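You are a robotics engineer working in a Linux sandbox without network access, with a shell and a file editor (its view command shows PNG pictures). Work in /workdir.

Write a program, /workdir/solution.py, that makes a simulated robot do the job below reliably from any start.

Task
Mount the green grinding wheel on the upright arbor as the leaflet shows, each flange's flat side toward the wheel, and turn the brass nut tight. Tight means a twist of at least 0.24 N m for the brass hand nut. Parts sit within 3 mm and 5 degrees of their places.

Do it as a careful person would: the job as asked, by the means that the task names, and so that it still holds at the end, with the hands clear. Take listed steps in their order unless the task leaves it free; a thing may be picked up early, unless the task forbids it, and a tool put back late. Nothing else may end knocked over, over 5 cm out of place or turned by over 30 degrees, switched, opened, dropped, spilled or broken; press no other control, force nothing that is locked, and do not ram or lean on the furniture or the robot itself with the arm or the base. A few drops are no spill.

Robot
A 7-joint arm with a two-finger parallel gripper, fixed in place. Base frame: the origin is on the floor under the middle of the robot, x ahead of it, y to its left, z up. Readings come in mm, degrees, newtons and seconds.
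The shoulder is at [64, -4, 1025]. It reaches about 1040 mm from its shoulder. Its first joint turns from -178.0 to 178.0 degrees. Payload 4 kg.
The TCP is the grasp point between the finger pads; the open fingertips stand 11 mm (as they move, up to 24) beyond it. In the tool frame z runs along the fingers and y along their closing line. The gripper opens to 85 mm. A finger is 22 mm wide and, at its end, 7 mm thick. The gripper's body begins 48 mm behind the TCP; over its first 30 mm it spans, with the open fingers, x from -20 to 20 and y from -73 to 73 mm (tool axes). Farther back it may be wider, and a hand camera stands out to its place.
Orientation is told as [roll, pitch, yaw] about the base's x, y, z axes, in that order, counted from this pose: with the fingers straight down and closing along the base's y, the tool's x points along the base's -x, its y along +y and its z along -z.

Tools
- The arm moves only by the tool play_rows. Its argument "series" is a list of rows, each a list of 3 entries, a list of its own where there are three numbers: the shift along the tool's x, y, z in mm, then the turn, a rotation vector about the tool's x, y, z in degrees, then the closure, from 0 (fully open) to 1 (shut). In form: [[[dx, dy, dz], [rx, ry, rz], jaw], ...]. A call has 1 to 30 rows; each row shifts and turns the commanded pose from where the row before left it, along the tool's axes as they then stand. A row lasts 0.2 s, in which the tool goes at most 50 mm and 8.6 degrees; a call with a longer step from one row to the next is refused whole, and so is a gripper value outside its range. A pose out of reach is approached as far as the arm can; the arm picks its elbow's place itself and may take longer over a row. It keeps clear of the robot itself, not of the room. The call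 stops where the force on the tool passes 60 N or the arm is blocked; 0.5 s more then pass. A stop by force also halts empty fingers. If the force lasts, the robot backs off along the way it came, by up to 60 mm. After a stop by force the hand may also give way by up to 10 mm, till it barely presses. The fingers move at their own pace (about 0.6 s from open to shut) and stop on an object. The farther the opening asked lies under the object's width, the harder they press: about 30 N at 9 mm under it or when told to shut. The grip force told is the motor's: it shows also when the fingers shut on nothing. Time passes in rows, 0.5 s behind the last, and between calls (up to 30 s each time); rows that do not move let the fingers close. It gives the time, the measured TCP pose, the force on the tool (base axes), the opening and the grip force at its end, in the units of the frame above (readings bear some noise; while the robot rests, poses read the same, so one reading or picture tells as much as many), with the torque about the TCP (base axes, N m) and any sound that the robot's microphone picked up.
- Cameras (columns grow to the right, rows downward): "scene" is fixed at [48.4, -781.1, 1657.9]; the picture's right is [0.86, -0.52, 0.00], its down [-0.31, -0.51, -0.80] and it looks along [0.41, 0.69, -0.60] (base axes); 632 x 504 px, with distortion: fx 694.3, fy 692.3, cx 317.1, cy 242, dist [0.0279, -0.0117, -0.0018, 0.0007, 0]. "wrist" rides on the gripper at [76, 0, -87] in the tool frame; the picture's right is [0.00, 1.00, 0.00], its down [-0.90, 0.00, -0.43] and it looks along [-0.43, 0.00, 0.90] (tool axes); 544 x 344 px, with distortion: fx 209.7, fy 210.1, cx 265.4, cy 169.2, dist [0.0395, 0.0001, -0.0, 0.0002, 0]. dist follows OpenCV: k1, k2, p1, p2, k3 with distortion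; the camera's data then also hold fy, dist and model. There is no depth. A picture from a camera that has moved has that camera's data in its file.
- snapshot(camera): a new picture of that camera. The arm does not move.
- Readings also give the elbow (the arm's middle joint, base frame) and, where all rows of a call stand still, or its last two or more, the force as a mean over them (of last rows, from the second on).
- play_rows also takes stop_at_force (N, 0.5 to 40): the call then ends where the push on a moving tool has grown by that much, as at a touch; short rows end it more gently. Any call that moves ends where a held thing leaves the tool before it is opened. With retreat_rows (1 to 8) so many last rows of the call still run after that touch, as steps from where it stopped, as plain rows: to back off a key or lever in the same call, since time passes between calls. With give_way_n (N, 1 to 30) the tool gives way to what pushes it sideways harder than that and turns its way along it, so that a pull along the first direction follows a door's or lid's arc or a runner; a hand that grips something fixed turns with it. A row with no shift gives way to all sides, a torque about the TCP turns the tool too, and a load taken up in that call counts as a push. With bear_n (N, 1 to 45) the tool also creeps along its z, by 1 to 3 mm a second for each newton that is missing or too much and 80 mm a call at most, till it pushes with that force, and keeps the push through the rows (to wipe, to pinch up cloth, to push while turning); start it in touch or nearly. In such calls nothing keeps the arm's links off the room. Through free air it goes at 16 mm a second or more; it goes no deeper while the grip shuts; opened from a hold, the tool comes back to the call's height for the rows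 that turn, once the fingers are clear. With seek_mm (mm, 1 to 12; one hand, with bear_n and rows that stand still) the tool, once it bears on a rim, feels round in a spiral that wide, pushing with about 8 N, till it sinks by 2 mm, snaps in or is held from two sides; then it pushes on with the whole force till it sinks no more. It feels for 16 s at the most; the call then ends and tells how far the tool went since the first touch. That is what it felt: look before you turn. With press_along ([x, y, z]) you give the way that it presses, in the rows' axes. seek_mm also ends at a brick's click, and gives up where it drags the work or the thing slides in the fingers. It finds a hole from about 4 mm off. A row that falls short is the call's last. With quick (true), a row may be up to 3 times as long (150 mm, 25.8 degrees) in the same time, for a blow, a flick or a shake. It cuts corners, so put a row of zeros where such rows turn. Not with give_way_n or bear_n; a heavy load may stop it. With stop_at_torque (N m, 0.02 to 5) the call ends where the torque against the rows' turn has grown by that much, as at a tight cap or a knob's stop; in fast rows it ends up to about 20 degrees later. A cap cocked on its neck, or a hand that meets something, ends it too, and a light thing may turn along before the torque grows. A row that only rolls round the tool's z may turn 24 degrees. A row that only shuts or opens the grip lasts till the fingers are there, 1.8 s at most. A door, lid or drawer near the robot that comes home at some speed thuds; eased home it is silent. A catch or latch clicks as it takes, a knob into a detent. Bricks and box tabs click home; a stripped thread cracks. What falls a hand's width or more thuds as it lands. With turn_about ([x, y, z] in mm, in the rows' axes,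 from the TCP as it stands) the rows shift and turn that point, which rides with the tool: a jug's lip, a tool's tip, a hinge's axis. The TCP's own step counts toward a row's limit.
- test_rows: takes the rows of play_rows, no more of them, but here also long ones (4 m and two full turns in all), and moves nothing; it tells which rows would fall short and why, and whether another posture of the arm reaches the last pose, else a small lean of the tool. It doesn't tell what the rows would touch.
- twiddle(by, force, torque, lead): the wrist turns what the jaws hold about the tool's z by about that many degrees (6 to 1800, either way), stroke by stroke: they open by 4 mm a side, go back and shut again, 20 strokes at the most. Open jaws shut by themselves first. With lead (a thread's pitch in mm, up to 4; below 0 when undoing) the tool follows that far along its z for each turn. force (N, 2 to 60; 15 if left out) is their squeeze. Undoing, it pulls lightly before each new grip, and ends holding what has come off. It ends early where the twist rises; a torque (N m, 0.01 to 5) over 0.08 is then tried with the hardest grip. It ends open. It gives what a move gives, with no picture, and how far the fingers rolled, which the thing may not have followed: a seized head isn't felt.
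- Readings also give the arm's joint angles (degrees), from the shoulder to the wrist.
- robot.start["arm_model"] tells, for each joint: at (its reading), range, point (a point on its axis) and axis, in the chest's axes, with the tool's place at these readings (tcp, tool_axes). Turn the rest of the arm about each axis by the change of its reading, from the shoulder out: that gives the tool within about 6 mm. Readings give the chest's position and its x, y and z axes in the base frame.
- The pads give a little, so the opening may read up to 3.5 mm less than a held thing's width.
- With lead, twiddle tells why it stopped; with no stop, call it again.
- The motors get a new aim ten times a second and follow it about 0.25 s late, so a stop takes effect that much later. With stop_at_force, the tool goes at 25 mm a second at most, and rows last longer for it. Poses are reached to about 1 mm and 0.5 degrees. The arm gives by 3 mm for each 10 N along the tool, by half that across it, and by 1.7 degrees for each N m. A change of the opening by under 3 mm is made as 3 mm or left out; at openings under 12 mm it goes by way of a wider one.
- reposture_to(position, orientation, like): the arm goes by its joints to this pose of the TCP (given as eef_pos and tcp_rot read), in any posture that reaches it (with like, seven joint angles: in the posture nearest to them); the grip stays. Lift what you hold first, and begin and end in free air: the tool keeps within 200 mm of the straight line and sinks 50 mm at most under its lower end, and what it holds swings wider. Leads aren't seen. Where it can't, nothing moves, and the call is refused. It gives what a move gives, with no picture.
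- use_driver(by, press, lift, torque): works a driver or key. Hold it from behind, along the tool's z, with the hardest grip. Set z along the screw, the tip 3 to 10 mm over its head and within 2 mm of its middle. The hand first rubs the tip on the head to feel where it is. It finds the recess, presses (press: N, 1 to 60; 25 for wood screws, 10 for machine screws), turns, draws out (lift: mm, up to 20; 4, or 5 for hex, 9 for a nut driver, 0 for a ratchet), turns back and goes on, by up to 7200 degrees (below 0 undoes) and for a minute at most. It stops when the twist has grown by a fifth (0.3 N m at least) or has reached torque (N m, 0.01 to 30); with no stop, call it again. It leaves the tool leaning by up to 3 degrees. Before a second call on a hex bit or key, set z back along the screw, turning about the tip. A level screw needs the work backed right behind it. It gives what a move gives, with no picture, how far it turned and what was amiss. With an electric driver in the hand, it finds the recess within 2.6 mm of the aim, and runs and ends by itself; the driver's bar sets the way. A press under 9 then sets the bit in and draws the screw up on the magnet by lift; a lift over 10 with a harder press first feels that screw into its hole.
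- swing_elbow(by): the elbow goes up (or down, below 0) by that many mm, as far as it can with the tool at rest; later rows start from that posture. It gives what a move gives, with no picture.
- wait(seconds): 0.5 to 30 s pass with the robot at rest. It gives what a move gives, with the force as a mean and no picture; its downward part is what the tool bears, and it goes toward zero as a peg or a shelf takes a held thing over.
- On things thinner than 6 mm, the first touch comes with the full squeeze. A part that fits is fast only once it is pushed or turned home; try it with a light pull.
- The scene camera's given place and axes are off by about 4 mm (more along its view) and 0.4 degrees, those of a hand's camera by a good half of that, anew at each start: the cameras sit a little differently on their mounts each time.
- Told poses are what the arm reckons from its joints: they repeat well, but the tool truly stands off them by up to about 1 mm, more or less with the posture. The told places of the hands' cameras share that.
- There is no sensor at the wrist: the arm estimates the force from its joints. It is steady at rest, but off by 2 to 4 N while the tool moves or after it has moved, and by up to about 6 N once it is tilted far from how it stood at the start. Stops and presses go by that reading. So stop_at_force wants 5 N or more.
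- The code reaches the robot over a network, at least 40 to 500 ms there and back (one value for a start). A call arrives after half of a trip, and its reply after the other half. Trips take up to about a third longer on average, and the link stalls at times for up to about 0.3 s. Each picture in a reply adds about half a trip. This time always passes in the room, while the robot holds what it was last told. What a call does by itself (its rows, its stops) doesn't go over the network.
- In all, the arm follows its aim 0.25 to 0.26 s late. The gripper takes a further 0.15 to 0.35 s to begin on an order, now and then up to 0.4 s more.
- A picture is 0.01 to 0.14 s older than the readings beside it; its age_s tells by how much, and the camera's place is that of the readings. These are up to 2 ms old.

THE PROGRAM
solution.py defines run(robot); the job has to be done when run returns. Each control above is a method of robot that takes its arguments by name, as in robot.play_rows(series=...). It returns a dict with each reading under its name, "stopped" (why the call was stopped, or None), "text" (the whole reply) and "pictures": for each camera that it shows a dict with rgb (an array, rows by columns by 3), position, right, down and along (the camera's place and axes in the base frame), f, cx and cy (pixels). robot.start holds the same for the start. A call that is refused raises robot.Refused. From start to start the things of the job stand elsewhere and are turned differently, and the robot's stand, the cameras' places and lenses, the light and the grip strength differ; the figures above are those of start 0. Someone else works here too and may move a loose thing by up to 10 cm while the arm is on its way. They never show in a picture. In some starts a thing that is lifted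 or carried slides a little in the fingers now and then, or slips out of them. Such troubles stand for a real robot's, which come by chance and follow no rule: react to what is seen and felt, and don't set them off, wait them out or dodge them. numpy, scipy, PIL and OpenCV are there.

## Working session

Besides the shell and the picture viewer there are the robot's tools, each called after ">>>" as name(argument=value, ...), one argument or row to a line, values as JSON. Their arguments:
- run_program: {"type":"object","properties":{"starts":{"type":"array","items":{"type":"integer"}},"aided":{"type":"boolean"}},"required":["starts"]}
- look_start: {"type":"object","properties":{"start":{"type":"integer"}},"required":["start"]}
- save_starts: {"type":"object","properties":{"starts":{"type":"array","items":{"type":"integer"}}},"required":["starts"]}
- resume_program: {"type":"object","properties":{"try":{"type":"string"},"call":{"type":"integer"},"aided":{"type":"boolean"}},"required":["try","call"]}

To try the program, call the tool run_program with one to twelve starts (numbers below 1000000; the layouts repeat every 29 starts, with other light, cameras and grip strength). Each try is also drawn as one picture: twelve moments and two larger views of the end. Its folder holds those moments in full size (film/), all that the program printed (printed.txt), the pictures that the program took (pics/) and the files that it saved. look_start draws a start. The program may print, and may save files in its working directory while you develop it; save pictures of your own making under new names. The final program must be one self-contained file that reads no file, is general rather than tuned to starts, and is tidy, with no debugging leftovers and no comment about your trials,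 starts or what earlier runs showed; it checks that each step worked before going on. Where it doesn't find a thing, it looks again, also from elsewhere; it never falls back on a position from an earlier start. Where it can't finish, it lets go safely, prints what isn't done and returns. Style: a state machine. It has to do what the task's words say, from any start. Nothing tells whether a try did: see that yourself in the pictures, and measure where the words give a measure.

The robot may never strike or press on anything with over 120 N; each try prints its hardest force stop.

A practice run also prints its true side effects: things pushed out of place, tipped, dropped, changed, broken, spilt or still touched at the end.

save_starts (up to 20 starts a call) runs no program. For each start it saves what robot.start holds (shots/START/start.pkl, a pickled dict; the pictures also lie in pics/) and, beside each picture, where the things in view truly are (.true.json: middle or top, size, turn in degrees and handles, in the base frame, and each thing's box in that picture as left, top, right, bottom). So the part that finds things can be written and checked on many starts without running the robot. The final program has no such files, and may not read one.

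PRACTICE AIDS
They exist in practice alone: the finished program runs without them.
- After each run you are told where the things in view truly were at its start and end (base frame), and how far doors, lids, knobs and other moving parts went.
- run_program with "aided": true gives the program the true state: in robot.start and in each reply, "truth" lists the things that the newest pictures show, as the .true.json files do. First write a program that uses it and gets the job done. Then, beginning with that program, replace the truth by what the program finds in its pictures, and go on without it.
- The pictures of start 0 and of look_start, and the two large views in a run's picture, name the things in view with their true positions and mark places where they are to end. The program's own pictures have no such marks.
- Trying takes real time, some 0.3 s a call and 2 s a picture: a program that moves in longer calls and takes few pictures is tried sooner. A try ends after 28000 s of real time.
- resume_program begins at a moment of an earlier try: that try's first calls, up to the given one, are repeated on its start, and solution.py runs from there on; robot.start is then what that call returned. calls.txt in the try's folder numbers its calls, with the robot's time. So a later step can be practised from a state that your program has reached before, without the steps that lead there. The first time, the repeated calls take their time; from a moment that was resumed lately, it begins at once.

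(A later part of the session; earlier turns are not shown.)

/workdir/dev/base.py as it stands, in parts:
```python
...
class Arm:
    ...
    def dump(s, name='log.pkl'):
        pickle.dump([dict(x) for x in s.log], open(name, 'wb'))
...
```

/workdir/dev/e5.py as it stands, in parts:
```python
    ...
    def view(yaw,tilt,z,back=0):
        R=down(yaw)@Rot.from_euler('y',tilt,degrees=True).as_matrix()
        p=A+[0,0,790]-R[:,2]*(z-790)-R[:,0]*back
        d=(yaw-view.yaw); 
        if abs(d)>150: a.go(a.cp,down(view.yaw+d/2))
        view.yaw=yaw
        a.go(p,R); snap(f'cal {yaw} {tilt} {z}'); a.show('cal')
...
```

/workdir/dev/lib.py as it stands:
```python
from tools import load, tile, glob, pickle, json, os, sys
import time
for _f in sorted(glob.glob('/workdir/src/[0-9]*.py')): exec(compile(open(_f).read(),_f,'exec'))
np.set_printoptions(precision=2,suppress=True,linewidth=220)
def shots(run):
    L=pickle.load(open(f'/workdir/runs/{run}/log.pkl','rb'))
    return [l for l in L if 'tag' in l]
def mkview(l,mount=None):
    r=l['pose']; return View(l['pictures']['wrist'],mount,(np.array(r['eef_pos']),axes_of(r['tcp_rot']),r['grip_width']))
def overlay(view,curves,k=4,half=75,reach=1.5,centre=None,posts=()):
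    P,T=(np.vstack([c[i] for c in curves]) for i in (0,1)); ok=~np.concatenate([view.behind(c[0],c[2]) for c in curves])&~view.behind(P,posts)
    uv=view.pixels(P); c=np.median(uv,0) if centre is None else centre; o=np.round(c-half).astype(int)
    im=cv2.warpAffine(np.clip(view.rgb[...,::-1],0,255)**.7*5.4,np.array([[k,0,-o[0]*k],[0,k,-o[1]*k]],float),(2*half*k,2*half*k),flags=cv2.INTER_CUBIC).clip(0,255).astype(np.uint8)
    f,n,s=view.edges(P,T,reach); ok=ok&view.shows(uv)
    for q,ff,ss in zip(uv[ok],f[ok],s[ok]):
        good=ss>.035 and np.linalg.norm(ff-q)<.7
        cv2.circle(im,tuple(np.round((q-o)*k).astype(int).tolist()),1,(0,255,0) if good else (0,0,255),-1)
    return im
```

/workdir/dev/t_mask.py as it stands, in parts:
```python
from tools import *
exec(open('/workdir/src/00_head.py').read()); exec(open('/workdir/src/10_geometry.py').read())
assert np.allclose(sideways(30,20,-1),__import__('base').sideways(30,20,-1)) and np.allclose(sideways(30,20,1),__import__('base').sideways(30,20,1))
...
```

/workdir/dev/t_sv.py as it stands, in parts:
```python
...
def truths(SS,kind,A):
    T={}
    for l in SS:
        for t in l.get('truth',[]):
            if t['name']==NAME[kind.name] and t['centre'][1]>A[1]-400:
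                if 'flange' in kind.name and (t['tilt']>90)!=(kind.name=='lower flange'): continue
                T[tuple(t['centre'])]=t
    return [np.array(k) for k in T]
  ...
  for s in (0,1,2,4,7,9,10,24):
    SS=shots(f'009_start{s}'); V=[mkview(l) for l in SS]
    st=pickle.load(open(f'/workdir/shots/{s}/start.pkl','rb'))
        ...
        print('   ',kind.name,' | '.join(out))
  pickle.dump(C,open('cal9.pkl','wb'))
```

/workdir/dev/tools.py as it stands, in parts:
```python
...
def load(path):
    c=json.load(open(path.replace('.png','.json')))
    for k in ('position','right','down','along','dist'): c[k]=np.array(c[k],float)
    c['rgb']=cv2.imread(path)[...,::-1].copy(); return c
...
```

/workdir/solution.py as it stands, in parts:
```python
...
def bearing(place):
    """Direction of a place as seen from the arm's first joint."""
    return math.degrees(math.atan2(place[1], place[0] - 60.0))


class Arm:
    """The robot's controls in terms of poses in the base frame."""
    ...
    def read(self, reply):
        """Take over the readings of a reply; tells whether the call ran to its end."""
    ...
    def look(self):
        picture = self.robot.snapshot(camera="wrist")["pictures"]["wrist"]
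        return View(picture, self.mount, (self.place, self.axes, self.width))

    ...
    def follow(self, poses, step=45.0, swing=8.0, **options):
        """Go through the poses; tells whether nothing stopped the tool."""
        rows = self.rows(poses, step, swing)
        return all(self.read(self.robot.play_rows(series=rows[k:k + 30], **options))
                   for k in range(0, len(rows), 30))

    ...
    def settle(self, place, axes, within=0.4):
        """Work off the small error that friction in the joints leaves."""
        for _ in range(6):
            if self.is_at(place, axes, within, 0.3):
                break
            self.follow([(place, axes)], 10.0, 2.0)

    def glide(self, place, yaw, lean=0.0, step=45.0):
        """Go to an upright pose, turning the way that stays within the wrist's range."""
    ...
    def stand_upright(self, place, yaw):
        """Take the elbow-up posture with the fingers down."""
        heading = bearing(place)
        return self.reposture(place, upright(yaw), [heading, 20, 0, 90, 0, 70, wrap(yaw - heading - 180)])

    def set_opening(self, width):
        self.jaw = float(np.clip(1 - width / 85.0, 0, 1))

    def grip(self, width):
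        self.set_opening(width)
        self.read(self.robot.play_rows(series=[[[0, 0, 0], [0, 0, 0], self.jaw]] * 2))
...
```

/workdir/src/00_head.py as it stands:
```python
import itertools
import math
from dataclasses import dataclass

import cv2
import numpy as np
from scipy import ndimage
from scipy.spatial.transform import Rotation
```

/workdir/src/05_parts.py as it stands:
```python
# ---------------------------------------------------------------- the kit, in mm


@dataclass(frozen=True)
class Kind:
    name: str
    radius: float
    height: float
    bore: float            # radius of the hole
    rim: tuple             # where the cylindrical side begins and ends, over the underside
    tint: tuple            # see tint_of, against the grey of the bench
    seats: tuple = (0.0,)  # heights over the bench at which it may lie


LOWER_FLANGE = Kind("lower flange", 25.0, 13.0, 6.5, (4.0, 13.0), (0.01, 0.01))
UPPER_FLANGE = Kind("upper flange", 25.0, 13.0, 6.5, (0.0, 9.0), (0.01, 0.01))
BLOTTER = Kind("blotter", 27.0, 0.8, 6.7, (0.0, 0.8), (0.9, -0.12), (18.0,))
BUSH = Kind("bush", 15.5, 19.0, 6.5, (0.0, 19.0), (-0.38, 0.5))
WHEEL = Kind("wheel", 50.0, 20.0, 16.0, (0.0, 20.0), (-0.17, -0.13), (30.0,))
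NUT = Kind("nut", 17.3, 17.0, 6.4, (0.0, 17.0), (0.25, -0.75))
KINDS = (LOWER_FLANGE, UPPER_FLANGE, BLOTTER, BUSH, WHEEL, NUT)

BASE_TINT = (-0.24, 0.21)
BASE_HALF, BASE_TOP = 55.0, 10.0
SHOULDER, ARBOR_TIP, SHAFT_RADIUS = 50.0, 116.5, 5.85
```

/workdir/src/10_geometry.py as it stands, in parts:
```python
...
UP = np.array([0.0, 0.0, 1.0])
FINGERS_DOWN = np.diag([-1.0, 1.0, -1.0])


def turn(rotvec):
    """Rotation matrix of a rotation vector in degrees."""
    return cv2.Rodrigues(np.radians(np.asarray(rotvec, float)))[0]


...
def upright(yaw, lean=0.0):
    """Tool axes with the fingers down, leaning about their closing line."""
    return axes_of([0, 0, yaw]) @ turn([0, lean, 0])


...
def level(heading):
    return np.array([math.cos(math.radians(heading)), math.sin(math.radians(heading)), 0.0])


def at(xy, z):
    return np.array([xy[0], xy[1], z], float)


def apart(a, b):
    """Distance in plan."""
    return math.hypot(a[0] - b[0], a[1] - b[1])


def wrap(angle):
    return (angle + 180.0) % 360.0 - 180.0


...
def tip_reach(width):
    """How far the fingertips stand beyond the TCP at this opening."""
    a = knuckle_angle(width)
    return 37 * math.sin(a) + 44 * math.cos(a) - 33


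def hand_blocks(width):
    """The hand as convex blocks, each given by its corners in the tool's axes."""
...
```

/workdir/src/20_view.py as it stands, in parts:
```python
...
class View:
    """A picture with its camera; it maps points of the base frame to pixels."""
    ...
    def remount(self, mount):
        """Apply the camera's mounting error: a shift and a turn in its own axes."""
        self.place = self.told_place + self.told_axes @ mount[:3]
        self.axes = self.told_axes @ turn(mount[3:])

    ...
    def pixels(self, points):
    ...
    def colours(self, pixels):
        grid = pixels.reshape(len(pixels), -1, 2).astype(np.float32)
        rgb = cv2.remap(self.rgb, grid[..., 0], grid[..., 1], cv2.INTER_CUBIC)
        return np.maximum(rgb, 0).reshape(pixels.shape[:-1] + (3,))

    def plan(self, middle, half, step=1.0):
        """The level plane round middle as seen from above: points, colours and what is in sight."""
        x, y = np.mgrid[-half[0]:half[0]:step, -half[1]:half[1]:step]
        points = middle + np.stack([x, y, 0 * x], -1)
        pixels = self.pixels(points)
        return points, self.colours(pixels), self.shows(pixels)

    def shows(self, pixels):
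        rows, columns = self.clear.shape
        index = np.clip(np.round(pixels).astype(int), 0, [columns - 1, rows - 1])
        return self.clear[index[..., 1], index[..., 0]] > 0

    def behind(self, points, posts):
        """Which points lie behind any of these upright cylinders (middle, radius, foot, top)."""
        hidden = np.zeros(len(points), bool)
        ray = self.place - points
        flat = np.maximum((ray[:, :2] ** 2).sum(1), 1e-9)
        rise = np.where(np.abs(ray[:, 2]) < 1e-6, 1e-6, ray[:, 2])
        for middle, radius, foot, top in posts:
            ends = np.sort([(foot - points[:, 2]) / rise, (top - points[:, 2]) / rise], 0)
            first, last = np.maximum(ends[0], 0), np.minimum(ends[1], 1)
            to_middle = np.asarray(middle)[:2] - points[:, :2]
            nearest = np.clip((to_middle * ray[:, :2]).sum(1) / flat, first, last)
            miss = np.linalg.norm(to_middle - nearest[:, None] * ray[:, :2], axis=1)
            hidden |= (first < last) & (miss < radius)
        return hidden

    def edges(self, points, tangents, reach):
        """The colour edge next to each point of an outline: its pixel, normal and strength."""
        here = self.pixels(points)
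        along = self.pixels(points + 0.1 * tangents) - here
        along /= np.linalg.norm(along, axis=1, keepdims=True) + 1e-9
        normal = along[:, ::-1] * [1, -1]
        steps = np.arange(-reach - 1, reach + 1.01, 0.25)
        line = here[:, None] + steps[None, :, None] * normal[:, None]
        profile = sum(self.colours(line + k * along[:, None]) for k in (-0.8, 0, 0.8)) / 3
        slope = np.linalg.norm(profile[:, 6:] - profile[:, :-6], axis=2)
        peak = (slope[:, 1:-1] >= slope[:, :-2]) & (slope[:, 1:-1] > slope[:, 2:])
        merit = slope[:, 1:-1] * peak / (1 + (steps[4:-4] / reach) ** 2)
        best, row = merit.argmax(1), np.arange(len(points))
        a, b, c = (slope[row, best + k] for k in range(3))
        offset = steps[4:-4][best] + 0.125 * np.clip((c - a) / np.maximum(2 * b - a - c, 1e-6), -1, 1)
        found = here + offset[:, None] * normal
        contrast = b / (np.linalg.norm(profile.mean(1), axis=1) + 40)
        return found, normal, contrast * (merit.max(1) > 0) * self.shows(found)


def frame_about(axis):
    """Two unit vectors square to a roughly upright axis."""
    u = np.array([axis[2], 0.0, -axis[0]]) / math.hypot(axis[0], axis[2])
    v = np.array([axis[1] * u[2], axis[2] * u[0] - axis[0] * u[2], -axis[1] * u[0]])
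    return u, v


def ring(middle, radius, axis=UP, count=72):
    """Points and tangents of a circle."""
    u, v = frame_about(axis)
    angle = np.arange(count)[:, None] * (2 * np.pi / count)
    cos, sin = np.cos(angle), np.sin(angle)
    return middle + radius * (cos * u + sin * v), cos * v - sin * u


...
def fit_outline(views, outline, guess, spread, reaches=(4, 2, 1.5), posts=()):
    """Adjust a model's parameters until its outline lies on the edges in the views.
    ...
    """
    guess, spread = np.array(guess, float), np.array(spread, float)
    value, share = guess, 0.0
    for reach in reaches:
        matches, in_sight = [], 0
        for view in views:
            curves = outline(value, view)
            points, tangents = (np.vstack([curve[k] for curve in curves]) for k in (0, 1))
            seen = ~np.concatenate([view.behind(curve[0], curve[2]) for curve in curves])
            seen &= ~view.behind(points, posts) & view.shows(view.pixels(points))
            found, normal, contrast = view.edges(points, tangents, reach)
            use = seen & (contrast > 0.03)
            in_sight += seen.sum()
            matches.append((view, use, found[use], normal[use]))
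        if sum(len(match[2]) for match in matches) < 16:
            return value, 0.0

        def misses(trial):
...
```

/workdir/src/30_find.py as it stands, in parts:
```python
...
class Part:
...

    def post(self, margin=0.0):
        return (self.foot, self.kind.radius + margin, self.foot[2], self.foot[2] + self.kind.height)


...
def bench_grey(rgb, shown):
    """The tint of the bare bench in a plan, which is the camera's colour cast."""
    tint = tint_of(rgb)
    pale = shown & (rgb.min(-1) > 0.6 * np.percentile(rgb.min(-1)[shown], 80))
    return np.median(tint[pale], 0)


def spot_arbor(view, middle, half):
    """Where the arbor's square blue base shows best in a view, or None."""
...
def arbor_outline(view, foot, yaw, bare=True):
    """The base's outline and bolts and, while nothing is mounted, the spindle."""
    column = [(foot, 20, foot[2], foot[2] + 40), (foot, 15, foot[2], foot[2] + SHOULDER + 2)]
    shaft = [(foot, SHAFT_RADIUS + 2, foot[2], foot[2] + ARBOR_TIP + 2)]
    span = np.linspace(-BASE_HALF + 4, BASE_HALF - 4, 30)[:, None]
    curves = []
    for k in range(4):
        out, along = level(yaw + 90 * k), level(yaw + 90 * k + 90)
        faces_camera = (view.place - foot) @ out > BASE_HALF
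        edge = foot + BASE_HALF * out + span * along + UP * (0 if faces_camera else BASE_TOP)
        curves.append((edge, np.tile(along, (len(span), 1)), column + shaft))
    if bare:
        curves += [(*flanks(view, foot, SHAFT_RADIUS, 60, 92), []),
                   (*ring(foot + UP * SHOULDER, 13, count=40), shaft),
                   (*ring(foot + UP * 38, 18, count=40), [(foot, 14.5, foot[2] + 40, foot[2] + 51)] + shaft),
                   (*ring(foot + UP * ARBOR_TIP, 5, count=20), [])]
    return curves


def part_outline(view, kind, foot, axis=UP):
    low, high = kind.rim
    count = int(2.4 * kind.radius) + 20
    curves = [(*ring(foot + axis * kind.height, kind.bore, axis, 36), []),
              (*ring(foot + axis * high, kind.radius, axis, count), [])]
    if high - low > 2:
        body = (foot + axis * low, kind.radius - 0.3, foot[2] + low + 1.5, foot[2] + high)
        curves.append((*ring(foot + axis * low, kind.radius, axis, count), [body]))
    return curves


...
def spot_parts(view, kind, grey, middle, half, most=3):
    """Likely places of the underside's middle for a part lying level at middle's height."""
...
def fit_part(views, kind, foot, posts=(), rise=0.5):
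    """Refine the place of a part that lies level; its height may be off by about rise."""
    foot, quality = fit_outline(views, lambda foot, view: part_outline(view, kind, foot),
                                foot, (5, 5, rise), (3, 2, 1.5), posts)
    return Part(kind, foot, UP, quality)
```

```bash
cd /workdir/dev; cat > t_sh.py <<'E'
from t_sv import *
C=pickle.load(open('cal9.pkl','rb'))
def shading(view,foot):
    P=np.vstack([ring(foot+UP*12,r,count=24)[0] for r in (10,14,18,21)])
    px=view.pixels(P); g=view.colours(px).mean(-1)[view.shows(px)]
    return np.subtract(*np.percentile(g,[95,5]))/np.median(g) if len(g)>70 else np.nan
for s,p in C.items():
    SS=shots(f'009_start{s}'); V=[mkview(l,p[:6]) for l in SS]; A=p[6:9]
    for kind in (LOWER_FLANGE,UPPER_FLANGE):
        t=truths(SS,kind,A)[0]
        f=fit_part(V,kind,at(t,A[2]),(),2)
        q=[fit_part(V,k,at(t,A[2]-1),(),.5).quality for k in (LOWER_FLANGE,UPPER_FLANGE)]
        print(s,kind.name[:5],np.array(q),np.array([shading(v,f.foot) for v in V]))
E
python3 t_sh.py
```

```text
0 lower [0.7  0.61] [0.1  0.06 0.39 0.08  nan  nan 0.07]
0 upper [0.64 0.75] [1.24 1.48 0.93  nan 1.13  nan 0.83]
1 lower [0.75 0.61] [0.1   nan  nan 0.09  nan  nan 0.64]
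1 upper [0.58 0.76] [1.   0.58  nan 1.06  nan  nan 1.69]
2 lower [0.72 0.56] [0.15 0.21  nan 0.09  nan  nan 0.53]
2 upper [0.67 0.75] [1.4  0.71 1.6  1.29  nan  nan 1.21]
4 lower [0.69 0.51] [0.07 0.08  nan 0.08  nan  nan 0.43]
4 upper [0.67 0.76] [1.5  0.92 1.79 1.79  nan 1.85 0.9 ]
7 lower [0.67 0.51] [0.08 0.09  nan 0.08  nan  nan 0.36]
7 upper [0.42 0.67] [1.25  nan 0.9  0.93 1.15 0.85 0.97]
9 lower [0.63 0.53] [0.09 0.13 0.93 0.13  nan  nan 0.28]
9 upper [0.74 0.73] [0.72  nan  nan  nan  nan  nan 1.16]
10 lower [0.68 0.52] [0.1  0.08 0.41 0.49  nan  nan 0.01]
10 upper [0.64 0.7 ] [1.65 1.06 0.46 1.97  nan 2.02 1.1 ]
24 lower [0.74 0.61] [0.09 0.15  nan 0.1   nan  nan 0.21]
24 upper [0.55 0.83] [0.79  nan  nan 0.72  nan  nan 1.45]
```

```bash
cd /workdir; python3 - <<'E'
import re
p='src/05_parts.py'; s=open(p).read()
s=s.replace('''KINDS = (LOWER_FLANGE, UPPER_FLANGE, BLOTTER, BUSH, WHEEL, NUT)
''','''FLANGES = (LOWER_FLANGE, UPPER_FLANGE)
LEAFLET_ORDER = (LOWER_FLANGE, BLOTTER, BUSH, WHEEL, BLOTTER, UPPER_FLANGE, NUT)
KINDS = FLANGES + (BLOTTER, BUSH, WHEEL, NUT)
''')
s=s.replace('13.0, 6.5, (4.0, 13.0)','12.6, 6.5, (4.0, 12.6)').replace('25.0, 13.0, 6.5, (0.0, 9.0)','25.0, 12.6, 6.5, (0.0, 8.6)')
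s=s.replace('15.5, 19.0, 6.5, (0.0, 19.0)','15.5, 18.6, 6.5, (0.0, 18.6)').replace('17.3, 17.0, 6.4, (0.0, 17.0)','17.3, 16.6, 6.4, (0.0, 16.6)')
open(p,'w').write(s)
p='src/10_geometry.py'; s=open(p).read()
s+='''

def hand_points(width):
    """Points all over the hand and the wrist, in the tool's axes."""
    share = np.linspace(0, 1, 10)[:, None, None]
    points = [ring(UP * z, 47, count=20)[0] for z in range(-350, -150, 15)]
    for block in hand_blocks(width):
        a, b = np.triu_indices(len(block), 1)
        points.append((block[a] * share + block[b] * (1 - share)).reshape(-1, 3))
    return np.unique(np.round(np.vstack(points), 1), axis=0)


class Solid(NamedTuple):
    """An upright cylinder; with half sizes, a block whose corners are rounded by the radius."""
    middle: np.ndarray
    radius: float
    foot: float
    top: float
    half: tuple = (0.0, 0.0)
    heading: float = 0.0

    def gap(self, points):
        """Least distance of the points; below zero where one lies inside."""
        local = (points - self.middle) @ np.stack([level(self.heading), level(self.heading + 90)], 1)
        side = np.linalg.norm(np.maximum(np.abs(local) - self.half, 0), axis=1) - self.radius
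        over = np.maximum(points[:, 2] - self.top, self.foot - points[:, 2])
        return np.where((side > 0) & (over > 0), np.hypot(side, over), np.maximum(side, over)).min()
'''
open(p,'w').write(s)
p='src/00_head.py'; s=open(p).read()
s=s.replace('from dataclasses import dataclass\n','from dataclasses import dataclass\nfrom typing import NamedTuple\n')
open(p,'w').write(s)
p='src/20_view.py'; s=open(p).read()
s=s.replace('for middle, radius, foot, top in posts:','for middle, radius, foot, top, *_ in posts:')
open(p,'w').write(s)
p='src/30_find.py'; s=open(p).read()
s=s.replace('''    def post(self, margin=0.0):
        return (self.foot, self.kind.radius + margin, self.foot[2], self.foot[2] + self.kind.height)
''','''    def solid(self, margin=0.0):
        return Solid(self.foot, self.kind.radius + margin, self.foot[2], self.foot[2] + self.kind.height)
''')
s+='''

def shading(view, foot):
    """How unevenly a flange's top is lit: a dome has a highlight, a flat side has none."""
    pixels = view.pixels(np.vstack([ring(foot + UP * 12, r, count=24)[0] for r in (10, 14, 18, 21)]))
    light = view.colours(pixels).mean(-1)[view.shows(pixels)]
    if len(light) < 70:
        return math.inf
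    return np.subtract(*np.percentile(light, [95, 5])) / (np.median(light) + 1)


def fit_flange(views, foot, posts):
    flat_up, dome_up = (fit_part(views, kind, foot, posts) for kind in FLANGES)
    uneven = min(min(shading(view, flat_up.foot) for view in views), 0.6)
    return dome_up if uneven - 0.3 + 2 * (dome_up.quality - flat_up.quality) > 0 else flat_up


def scan(views, grey, middle, half, posts, least=0.5):
    """The parts that lie round middle, the surest first."""
    fits = []
    for kind in KINDS[1:]:
        seeds = []
        for view, seat in itertools.product(views, kind.seats):
            for seed in spot_parts(view, kind, grey, middle + UP * seat, half):
                if all(np.linalg.norm(seed - other) > 6 for other in seeds):
                    seeds.append(seed)
        fits += [fit_flange(views, seed, posts) if kind in FLANGES else fit_part(views, kind, seed, posts)
                 for seed in seeds]
    parts = []
    for part in sorted(fits, key=lambda part: -part.quality):
        if part.quality > least and all(apart(part.foot, other.foot) > 25 for other in parts):
            parts.append(part)
    return parts


def calibrate(views, guess):
    """The hand camera's mounting error, the arbor's foot and its base's heading."""
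    def outline(value, view):
        view.remount(value[:6])
        return arbor_outline(view, value[6:9], value[9])

    value, share = fit_outline(views, outline, [0] * 6 + [*guess, 0],
                               [3, 3, 3, 0.4, 0.4, 0.4, 10, 10, 10, 3], (8, 5, 3, 2, 1.5, 1.5))
    for view in views:
        view.remount(value[:6])
    return value[:6], value[6:9], value[9], share


def fit_held(view, kind, foot, axes):
    """Where a part sits in the fingers; it may have slid from foot and tipped between the pads."""
    def pose(value):
        return foot + axes @ value[:3], turn(axes[:, 1] * value[3]) @ UP

    def outline(value, view):
        return part_outline(view, kind, *pose(value))

    best = fit_outline([view], outline, [0, 0, 0, 0], [1.5, 0.5, 0.5, 1.5], (4, 2, 1.5))
    note('held0', best)  #D
    return Part(kind, *pose(best[0]), best[1])
'''
open(p,'w').write(s)
E
cat > src/50_bench.py <<'E'
# ---------------------------------------------------------------- the work place


class Bench:
    """What is known of the arbor and of the things round it."""

    def __init__(self, arbor, heading, grey):
        self.arbor, self.heading, self.grey = arbor, heading, grey
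        self.height = arbor[2]
        self.cruise = self.height + ARBOR_TIP + 50
        self.loose, self.stack, self.stands = [], [], {}

    def seat(self):
        """Height at which the next part comes to rest on the arbor."""
        under = [part for part in self.stack if part.kind is not BUSH]
        return under[-1].foot[2] + under[-1].kind.height if under else self.height + SHOULDER

    def spindle(self):
        return [Solid(self.arbor, 18, self.height, self.height + SHOULDER),
                Solid(self.arbor, SHAFT_RADIUS, self.height, self.height + ARBOR_TIP)
                ] + [part.solid() for part in self.stack]

    def posts(self, but=None):
        """The round things that may hide others."""
        return self.spindle() + [part.solid() for part in self.loose if part is not but]

    def solids(self, but=None):
        base = Solid(self.arbor, 2, self.height, self.height + BASE_TOP + 3, (53, 53), self.heading)
        return self.posts(but) + [base] + [solid for stand in self.stands.values() for solid in stand]

    def leaflet_gap(self, points):
        """Distance from the nearest place at which the leaflet may lean behind the arbor."""
        return (self.arbor[0] + 100 + 0.45 * (points[:, 2] - self.height) - points[:, 0]).min()

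    def take_stock(self, parts):
        """Note the loose parts, and the prop and the rest that some of them lie on."""
        self.loose = [part for part in parts if apart(part.foot, self.arbor) > 20]
        raised = [part for part in self.loose if part.foot[2] > self.height + 15]
        for wheel in (part for part in raised if part.kind is WHEEL):
            self.stands["prop"] = [Solid(wheel.foot, 30, self.height, wheel.foot[2])]
        pegs = [part.foot for part in raised if part.kind is BLOTTER]
        if len(pegs) == 2:
            along = pegs[1] - pegs[0]
            self.stands["rest"] = [Solid(peg, 20, self.height, peg[2]) for peg in pegs] + [
                Solid(pegs[0] + along / 2, 1, self.height, self.height + 6, (79, 21),
                      math.degrees(math.atan2(along[1], along[0])))]

    def best_yaw(self, part, place, opening, shunned=()):
        """The turn of the hand that leaves most room and the best view when taking a part from above."""
        hand, solids, posts = hand_points(opening), self.solids(part), self.posts(part)
        solids = [solid for solid in solids if apart(solid.middle, place) > 10]
        rim = ring(part.foot + UP * part.kind.height, part.kind.radius, count=12)[0]

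        def cost(turned):
            yaw = bearing(place) + turned
            points = hand @ upright(yaw).T + place
            camera = place + upright(yaw) @ CAMERA + UP * 25
            return (sum(max(0.0, 14 - solid.gap(points)) ** 2 for solid in solids)
                    + 0.03 * max(0.0, 30 - self.leaflet_gap(points)) ** 2
                    + 60 * hidden(camera, rim, posts).mean()
                    + 0.05 * min(abs(turned - 80), abs(turned - 280))
                    + sum(100 for other in shunned if abs(wrap(2 * (yaw - other))) < 50))

        return bearing(place) + min(range(40, 325, 8), key=cost)
E
python3 - <<'E'
p='/workdir/src/20_view.py'; s=open(p).read()
a=s.index('    def behind(self, points, posts):'); b=s.index('    def edges(self')
s=s[:a]+s[b:]
s=s.replace('def frame_about(axis):','''def hidden(eye, points, posts):
    """Which points lie behind any of these upright cylinders."""
    behind = np.zeros(len(points), bool)
    ray = eye - points
    flat = np.maximum((ray[:, :2] ** 2).sum(1), 1e-9)
    rise = np.where(np.abs(ray[:, 2]) < 1e-6, 1e-6, ray[:, 2])
    for post in posts:
        ends = np.sort([(post.foot - points[:, 2]) / rise, (post.top - points[:, 2]) / rise], 0)
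        first, last = np.maximum(ends[0], 0), np.minimum(ends[1], 1)
        to_middle = post.middle[:2] - points[:, :2]
        nearest = np.clip((to_middle * ray[:, :2]).sum(1) / flat, first, last)
        miss = np.linalg.norm(to_middle - nearest[:, None] * ray[:, :2], axis=1)
        behind |= (first < last) & (miss < post.radius)
    return behind


def frame_about(axis):''')
s=s.replace('view.behind(curve[0], curve[2])','hidden(view.place, curve[0], curve[2])').replace('view.behind(points, posts)','hidden(view.place, points, posts)')
open(p,'w').write(s)
p='/workdir/src/30_find.py'; s=open(p).read()
s=s.replace('column = [(foot, 20, foot[2], foot[2] + 40), (foot, 15,','column = [Solid(foot, 20, foot[2], foot[2] + 40), Solid(foot, 15,').replace('shaft = [(foot,','shaft = [Solid(foot,').replace('[(foot, 14.5,','[Solid(foot, 14.5,').replace('body = (foot + axis','body = Solid(foot + axis')
open(p,'w').write(s)
p='/workdir/src/10_geometry.py'; s=open(p).read()
s=s.replace('FINGERS_DOWN = np.diag([-1.0, 1.0, -1.0])\n','FINGERS_DOWN = np.diag([-1.0, 1.0, -1.0])\nCAMERA = np.array([76.0, 0.0, -87.0])\n')
open(p,'w').write(s)
p='/workdir/dev/lib.py'; s=open(p).read()
s=s.replace('view.behind(c[0],c[2])','hidden(view.place,c[0],c[2])').replace('view.behind(P,posts)','hidden(view.place,P,posts)').replace("import time\n","import time\ndef note(*a): pass\n")
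open(p,'w').write(s)
E
cat > dev/tail.py <<'E'


import pickle as _pickle
_T = open('trace.txt', 'w'); _LOG = []; _STATE = {'t': 0.0}
def _fmt(a):
    if isinstance(a, (float, np.floating)): return f'{a:.2f}'
    if isinstance(a, np.ndarray): return '[' + ' '.join(f'{x:.2f}' for x in a.ravel()) + ']'
    if isinstance(a, Part): return f'<{a.kind.name} {_fmt(a.foot)} q{a.quality:.2f}>'
    if isinstance(a, (tuple, list)): return '(' + ' '.join(map(_fmt, a)) + ')'
    return str(a)
def note(*a):
    _T.write('# ' + ' '.join(map(_fmt, a)) + '\n'); _T.flush()
class _Rec:
    def __init__(s, r):
        s._r = r; s.start = r.start; s.Refused = r.Refused; s.n = 0; s.pose = r.start; s.seen = {}
    def __getattr__(s, name):
        def call(**kw):
            try: rep = getattr(s._r, name)(**kw)
            except s.Refused as e:
                s.n += 1; _T.write(f'{s.n} {name} REFUSED {e}\n'); raise
            s.n += 1
            o = {k: v for k, v in kw.items() if k not in ('series', 'like', 'position', 'orientation')}
            if name == 'snapshot':
                _LOG.append(dict(rep, tag=s.n, pose=s.pose, state=_STATE.get('s')))
                _T.write(f'{s.n} snap {kw["camera"]}\n')
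                for t in rep.get('truth', []):
                    if any(k in t['name'] for k in ('wheel', 'blotter', 'bush', 'hand nut', 'prop')):
                        old = s.seen.setdefault(t['name'], [])
                        if all(np.linalg.norm(np.subtract(t['centre'], c)) > 1.5 for c in old):
                            old.append(t['centre']); _T.write(f"    truth {t['name']} {t['centre']} tilt {t.get('tilt')}\n")
            elif 'eef_pos' in rep:
                s.pose = {k: v for k, v in rep.items() if k not in ('pictures', 'truth', 'text')}
                extra = {k: v for k, v in s.pose.items() if k not in _BASE and v is not None}
                _T.write(f"{s.n} {name} {len(kw.get('series', []))} {o or ''} t{rep['time_s']} p{rep['eef_pos']} r{rep['tcp_rot']} F{rep['force']} w{rep['grip_width']} g{rep['grip_force']} J{[round(j) for j in rep['joint angles']]} {extra or ''}\n")
            else:
                _T.write(f"{s.n} {name} {rep.get('text')}\n")
            _T.flush()
            return rep
        return call
_BASE = ('time_s', 'eef_pos', 'tcp_rot', 'force', 'ft_torque', 'grip_width', 'grip_force', 'joint angles', 'elbow', "joints allow a turn about the tool's z of", 'chest position', 'chest axes')
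_run = run
def run(robot):
    try: _run(_Rec(robot))
    finally: _pickle.dump(dict(log=_LOG, keep=_STATE), open('log.pkl', 'wb'))
E
cat > build.sh <<'E'
#!/bin/bash
cd /workdir
if [ "$1" = final ]; then
  python3 - <<'P'
import glob
parts=[]
for f in sorted(glob.glob('src/[0-9]*.py')):
    parts.append(''.join(l for l in open(f) if not l.rstrip().endswith('#D')).strip('\n'))
open('solution.py','w').write('\n\n\n'.join(parts)+'\n')
P
else
  for f in src/[0-9]*.py; do cat $f; echo; echo; done > solution.py; cat dev/tail.py >> solution.py
fi
python3 -m py_compile solution.py && wc -l solution.py
E
chmod +x build.sh
cat > src/60_job.py <<'E'
# ---------------------------------------------------------------- the job

BENCH_HEIGHT = 740.0
FINGER_ENDS = {LOWER_FLANGE: 2.5, UPPER_FLANGE: 2.5, BLOTTER: -2.8, BUSH: 5.0, NUT: 4.0}


class Job:
    """The state machine: each state is a method that returns the next state."""

    def __init__(self, robot):
        self.robot = robot
        self.arm = Arm(robot)
        self.bench = None
        self.part = None
        self.held = None
        self.shunned = []

    def run(self):
        state = self.find_arbor
        for _ in range(60):
            note('STATE', state.__name__); _STATE['s'] = state.__name__  #D
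            state = state()
            if state is None:
                break

    def due(self):
        return LEAFLET_ORDER[len(self.bench.stack)]

    def find_arbor(self):
        arm = self.arm
        guess = spot_arbor(View(self.robot.start["pictures"]["scene"]),
                           np.array([650, 100, BENCH_HEIGHT]), (300, 450))
        arm.rise(BENCH_HEIGHT + 390, 45)
        arm.stand_upright(level(bearing(guess)) * 460 + UP * (BENCH_HEIGHT + 390), 270)
        views = []
        for yaw, lean in ((270, 20), (270, -20), (180, 0), (90, 20), (90, -20)):
            arm.glide(guess + UP * SHOULDER - upright(yaw, lean)[:, 2] * 115, yaw, lean)
            views.append(arm.look())
        seen = [place for place in (spot_arbor(view, guess, (120, 120)) for view in views) if place is not None]
        arm.mount, arbor, heading, share = calibrate(views, np.median(seen, 0))
        note('cal', arm.mount, arbor, heading, share); _STATE['cal'] = (arm.mount, arbor, heading)  #D
        self.bench = Bench(arbor, heading, bench_grey(*views[2].plan(arbor - [60, 0, 0], (150, 300), 3.0)[1:]))
        return self.survey

    def survey(self):
        arm, bench = self.arm, self.bench
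        arm.rise(bench.cruise)
        views = []
        for offset, yaw in (((-90, -140, 300), 90), ((-110, 30, 290), 180), ((-90, 170, 300), 270)):
            arm.glide(bench.arbor + offset, yaw)
            views.append(arm.look())
        bench.take_stock(scan(views, bench.grey, bench.arbor + [-60, 35, 0], (230, 420), bench.spindle()))
        note('stock', bench.loose)  #D
        return self.approach

    def approach(self):
        arm, bench = self.arm, self.bench
        if self.due() is WHEEL:
            return None
        part = next(part for part in bench.loose if part.kind is self.due())
        kind = part.kind
        opening = 2 * kind.radius + 12
        reach = FINGER_ENDS[kind] + tip_reach(2 * kind.radius)
        yaw = bench.best_yaw(part, part.foot + UP * reach, opening, self.shunned)
        note('yaw', yaw)  #D
        arm.rise(bench.cruise)
        arm.set_opening(opening)
        arm.glide(at(part.foot, bench.cruise), yaw)
        views = [arm.look()]
        seen = fit_part(views, kind, part.foot, bench.posts(part))
        note('high', seen)  #D
        arm.follow([(seen.foot + UP * (reach + kind.height + 10), upright(yaw))], stop_at_force=10)
        views.append(arm.look())
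        note('low', fit_part(views[1:], kind, seen.foot, bench.posts(part)), 'free', fit_part(views, kind, seen.foot, bench.posts(part), 3))  #D
        seen = fit_part(views, kind, seen.foot, bench.posts(part))
        note('both', seen)  #D
        arm.settle(at(seen.foot, arm.place[2]), upright(yaw), 0.7)
        arm.follow([(seen.foot + UP * reach, upright(yaw))], stop_at_force=10)
        arm.settle(seen.foot + UP * reach, upright(yaw), 0.7)
        note('down', fit_part([arm.look()], kind, seen.foot, bench.posts(part)))  #D
        arm.grip(2 * kind.radius - (1 if kind is BLOTTER else 10))
        self.held = (seen.foot - arm.place) @ arm.axes * [1, 0, 1]
        note('held', self.held)  #D
        self.part = part
        bench.loose.remove(part)
        arm.rise(bench.cruise, 20)
        return self.mount

    def mount(self):
        arm, bench, kind = self.arm, self.bench, self.part.kind
        axes = upright(90)
        hover = bench.arbor + UP * (ARBOR_TIP + 6) - axes @ self.held
        arm.glide(at(hover, bench.cruise), 90, step=30)
        arm.follow([(hover, axes)], 20)
        arm.settle(hover, axes, 0.7)
        view = arm.look()
        held = fit_held(view, kind, arm.place + arm.axes @ self.held, arm.axes)
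        arbor, share = fit_outline([view], lambda foot, view: arbor_outline(view, foot, bench.heading, not bench.stack),
                                   bench.arbor, (1, 1, 0.3), (2, 1.5), [held.solid(2)] + [p.solid(2) for p in bench.stack])
        note('arbor', arbor - bench.arbor, share, held)  #D
        self.held = (held.foot - arm.place) @ arm.axes
        hover = at(arbor, bench.height + ARBOR_TIP + 4) - axes @ self.held
        arm.settle(hover, axes)
        drop = bench.height + ARBOR_TIP + 4 - bench.seat() + (-3.5 if kind is BLOTTER else 3)
        arm.follow([(hover - UP * drop, axes)], 10, stop_at_force=8)
        foot = arm.place + arm.axes @ self.held
        note('foot', foot - at(arbor, bench.seat()))  #D
        arm.look()  #D
        arm.grip(2 * kind.radius + 12)
        arm.rise(bench.cruise)
        part = fit_part([arm.look()], kind, at(arbor, bench.seat()), bench.spindle()[1:2])
        note('mounted', part, part.foot - at(arbor, bench.seat()))  #D
        bench.stack.append(Part(kind, at(arbor, bench.seat())))
        return self.approach


def run(robot):
    Job(robot).run()
E
sed -i 's/^@dataclass$/@dataclass(eq=False)/' src/30_find.py; ./build.sh
```

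```text
825 solution.py
```

>>> run_program(
  starts=[0,1,2],
  aided=true,
)

```text
start 0: the program ran to its end; ended at 145 s after 107 calls; force stops 0; side effects: none; picture: runs/010_start0/film.png
truly, at the start (base frame, mm): wheel flange middle [691.0, 213.0, 746.0], turned -96.0 degrees; paper blotter middle [585.0, 100.0, 758.0], turned -90.0 degrees; reducing bush middle [724.0, 149.0, 749.0], turned 167.0 degrees; green grinding wheel middle [669.0, -155.0, 780.0], turned -85.0 degrees; paper blotter middle [585.0, 10.0, 758.0], turned -90.0 degrees; wheel flange middle [580.0, -75.0, 747.0], turned -1.0 degrees; brass hand nut middle [565.0, 172.0, 748.0], turned -93.0 degrees; blotter rest middle [585.0, 55.0, 751.0], turned -90.0 degrees; round wooden prop middle [669.0, -155.0, 755.0], turned -85.0 degrees
truly, at the end (base frame, mm): wheel flange middle [685.0, 214.0, 746.0], turned -96.0 degrees; paper blotter middle [585.0, 100.0, 758.0], turned -90.0 degrees; reducing bush middle [735.0, 30.0, 800.0], turned 164.0 degrees; green grinding wheel middle [669.0, -155.0, 780.0], turned -85.0 degrees; paper blotter middle [736.0, 29.0, 790.0], turned -80.0 degrees; wheel flange middle [580.0, -75.0, 747.0], turned -1.0 degrees; brass hand nut middle [565.0, 172.0, 748.0], turned -93.0 degrees; blotter rest middle [585.0, 55.0, 751.0], turned -90.0 degrees; round wooden prop middle [669.0, -155.0, 755.0], turned -85.0 degrees; arbor leaflet middle [1001.0, 100.0, 873.0], turned -103.0 degrees; orange scrap tray middle [670.0, -325.0, 755.0], turned 0.0 degrees

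start 1: the program crashed; ended at 29 s after 19 calls; force stops 0; side effects: none; picture: runs/010_start1/film.png
truly, at the start (base frame, mm): wheel flange middle [450.0, 301.0, 746.0], turned -99.0 degrees; paper blotter middle [428.0, 147.0, 758.0], turned -84.0 degrees; reducing bush middle [583.0, -44.0, 749.0], turned -159.0 degrees; green grinding wheel middle [501.0, -83.0, 780.0], turned -99.0 degrees; paper blotter middle [437.0, 57.0, 758.0], turned -84.0 degrees; wheel flange middle [552.0, 330.0, 747.0], turned -177.0 degrees; brass hand nut middle [502.0, 149.0, 748.0], turned 152.0 degrees; blotter rest middle [432.0, 102.0, 751.0], turned -84.0 degrees; round wooden prop middle [501.0, -83.0, 755.0], turned -99.0 degrees; arbor leaflet middle [777.0, 120.0, 873.0], turned -81.0 degrees; orange scrap tray middle [520.0, -275.0, 755.0], turned 0.0 degrees
truly, at the end (base frame, mm): wheel flange middle [450.0, 301.0, 746.0], turned -99.0 degrees; paper blotter middle [428.0, 147.0, 758.0], turned -84.0 degrees; reducing bush middle [583.0, -44.0, 749.0], turned -159.0 degrees; green grinding wheel middle [501.0, -83.0, 780.0], turned -99.0 degrees; paper blotter middle [437.0, 57.0, 758.0], turned -84.0 degrees; wheel flange middle [552.0, 330.0, 747.0], turned -177.0 degrees; brass hand nut middle [502.0, 149.0, 748.0], turned 152.0 degrees; blotter rest middle [432.0, 102.0, 751.0], turned -84.0 degrees; arbor leaflet middle [777.0, 120.0, 873.0], turned -81.0 degrees; round wooden prop middle [501.0, -83.0, 755.0], turned -99.0 degrees
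Traceback (most recent call last):
  File "solution.py", line 824, in run
    try: _run(_Rec(robot))
         ~~~~^^^^^^^^^^^^^
  File "solution.py", line 779, in run
    Job(robot).run()
    ~~~~~~~~~~~~~~^^
  File "solution.py", line 683, in run
    state = state()
  File "solution.py", line 721, in approach
    part = next(part for part in bench.loose if part.kind is self.due())
StopIteration

start 2: the program ran to its end; ended at 154 s after 109 calls; force stops 0; side effects: none; picture: runs/010_start2/film.png
truly, at the start (base frame, mm): wheel flange middle [473.0, 294.0, 746.0], turned -92.0 degrees; paper blotter middle [447.0, 97.0, 758.0], turned -112.0 degrees; reducing bush middle [610.0, 181.0, 749.0], turned -165.0 degrees; green grinding wheel middle [546.0, -141.0, 780.0], turned -87.0 degrees; paper blotter middle [414.0, 13.0, 758.0], turned -112.0 degrees; wheel flange middle [485.0, 225.0, 747.0], turned -90.0 degrees; brass hand nut middle [666.0, 269.0, 748.0], turned -36.0 degrees; blotter rest middle [430.0, 55.0, 751.0], turned -112.0 degrees; round wooden prop middle [546.0, -141.0, 755.0], turned -87.0 degrees; arbor leaflet middle [824.0, 25.0, 873.0], turned -96.0 degrees; orange scrap tray middle [520.0, -275.0, 755.0], turned 0.0 degrees
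truly, at the end (base frame, mm): wheel flange middle [585.0, 80.0, 796.0], turned -118.0 degrees; paper blotter middle [447.0, 97.0, 758.0], turned -112.0 degrees; reducing bush middle [585.0, 79.0, 812.0], turned -14.0 degrees; green grinding wheel middle [546.0, -141.0, 780.0], turned -87.0 degrees; paper blotter middle [413.0, 13.0, 758.0], turned -113.0 degrees; wheel flange middle [485.0, 225.0, 747.0], turned -90.0 degrees; brass hand nut middle [666.0, 269.0, 748.0], turned -36.0 degrees; blotter rest middle [430.0, 55.0, 751.0], turned -112.0 degrees; arbor leaflet middle [824.0, 25.0, 873.0], turned -96.0 degrees; round wooden prop middle [546.0, -141.0, 755.0], turned -87.0 degrees; orange scrap tray middle [520.0, -275.0, 755.0], turned 0.0 degrees
```

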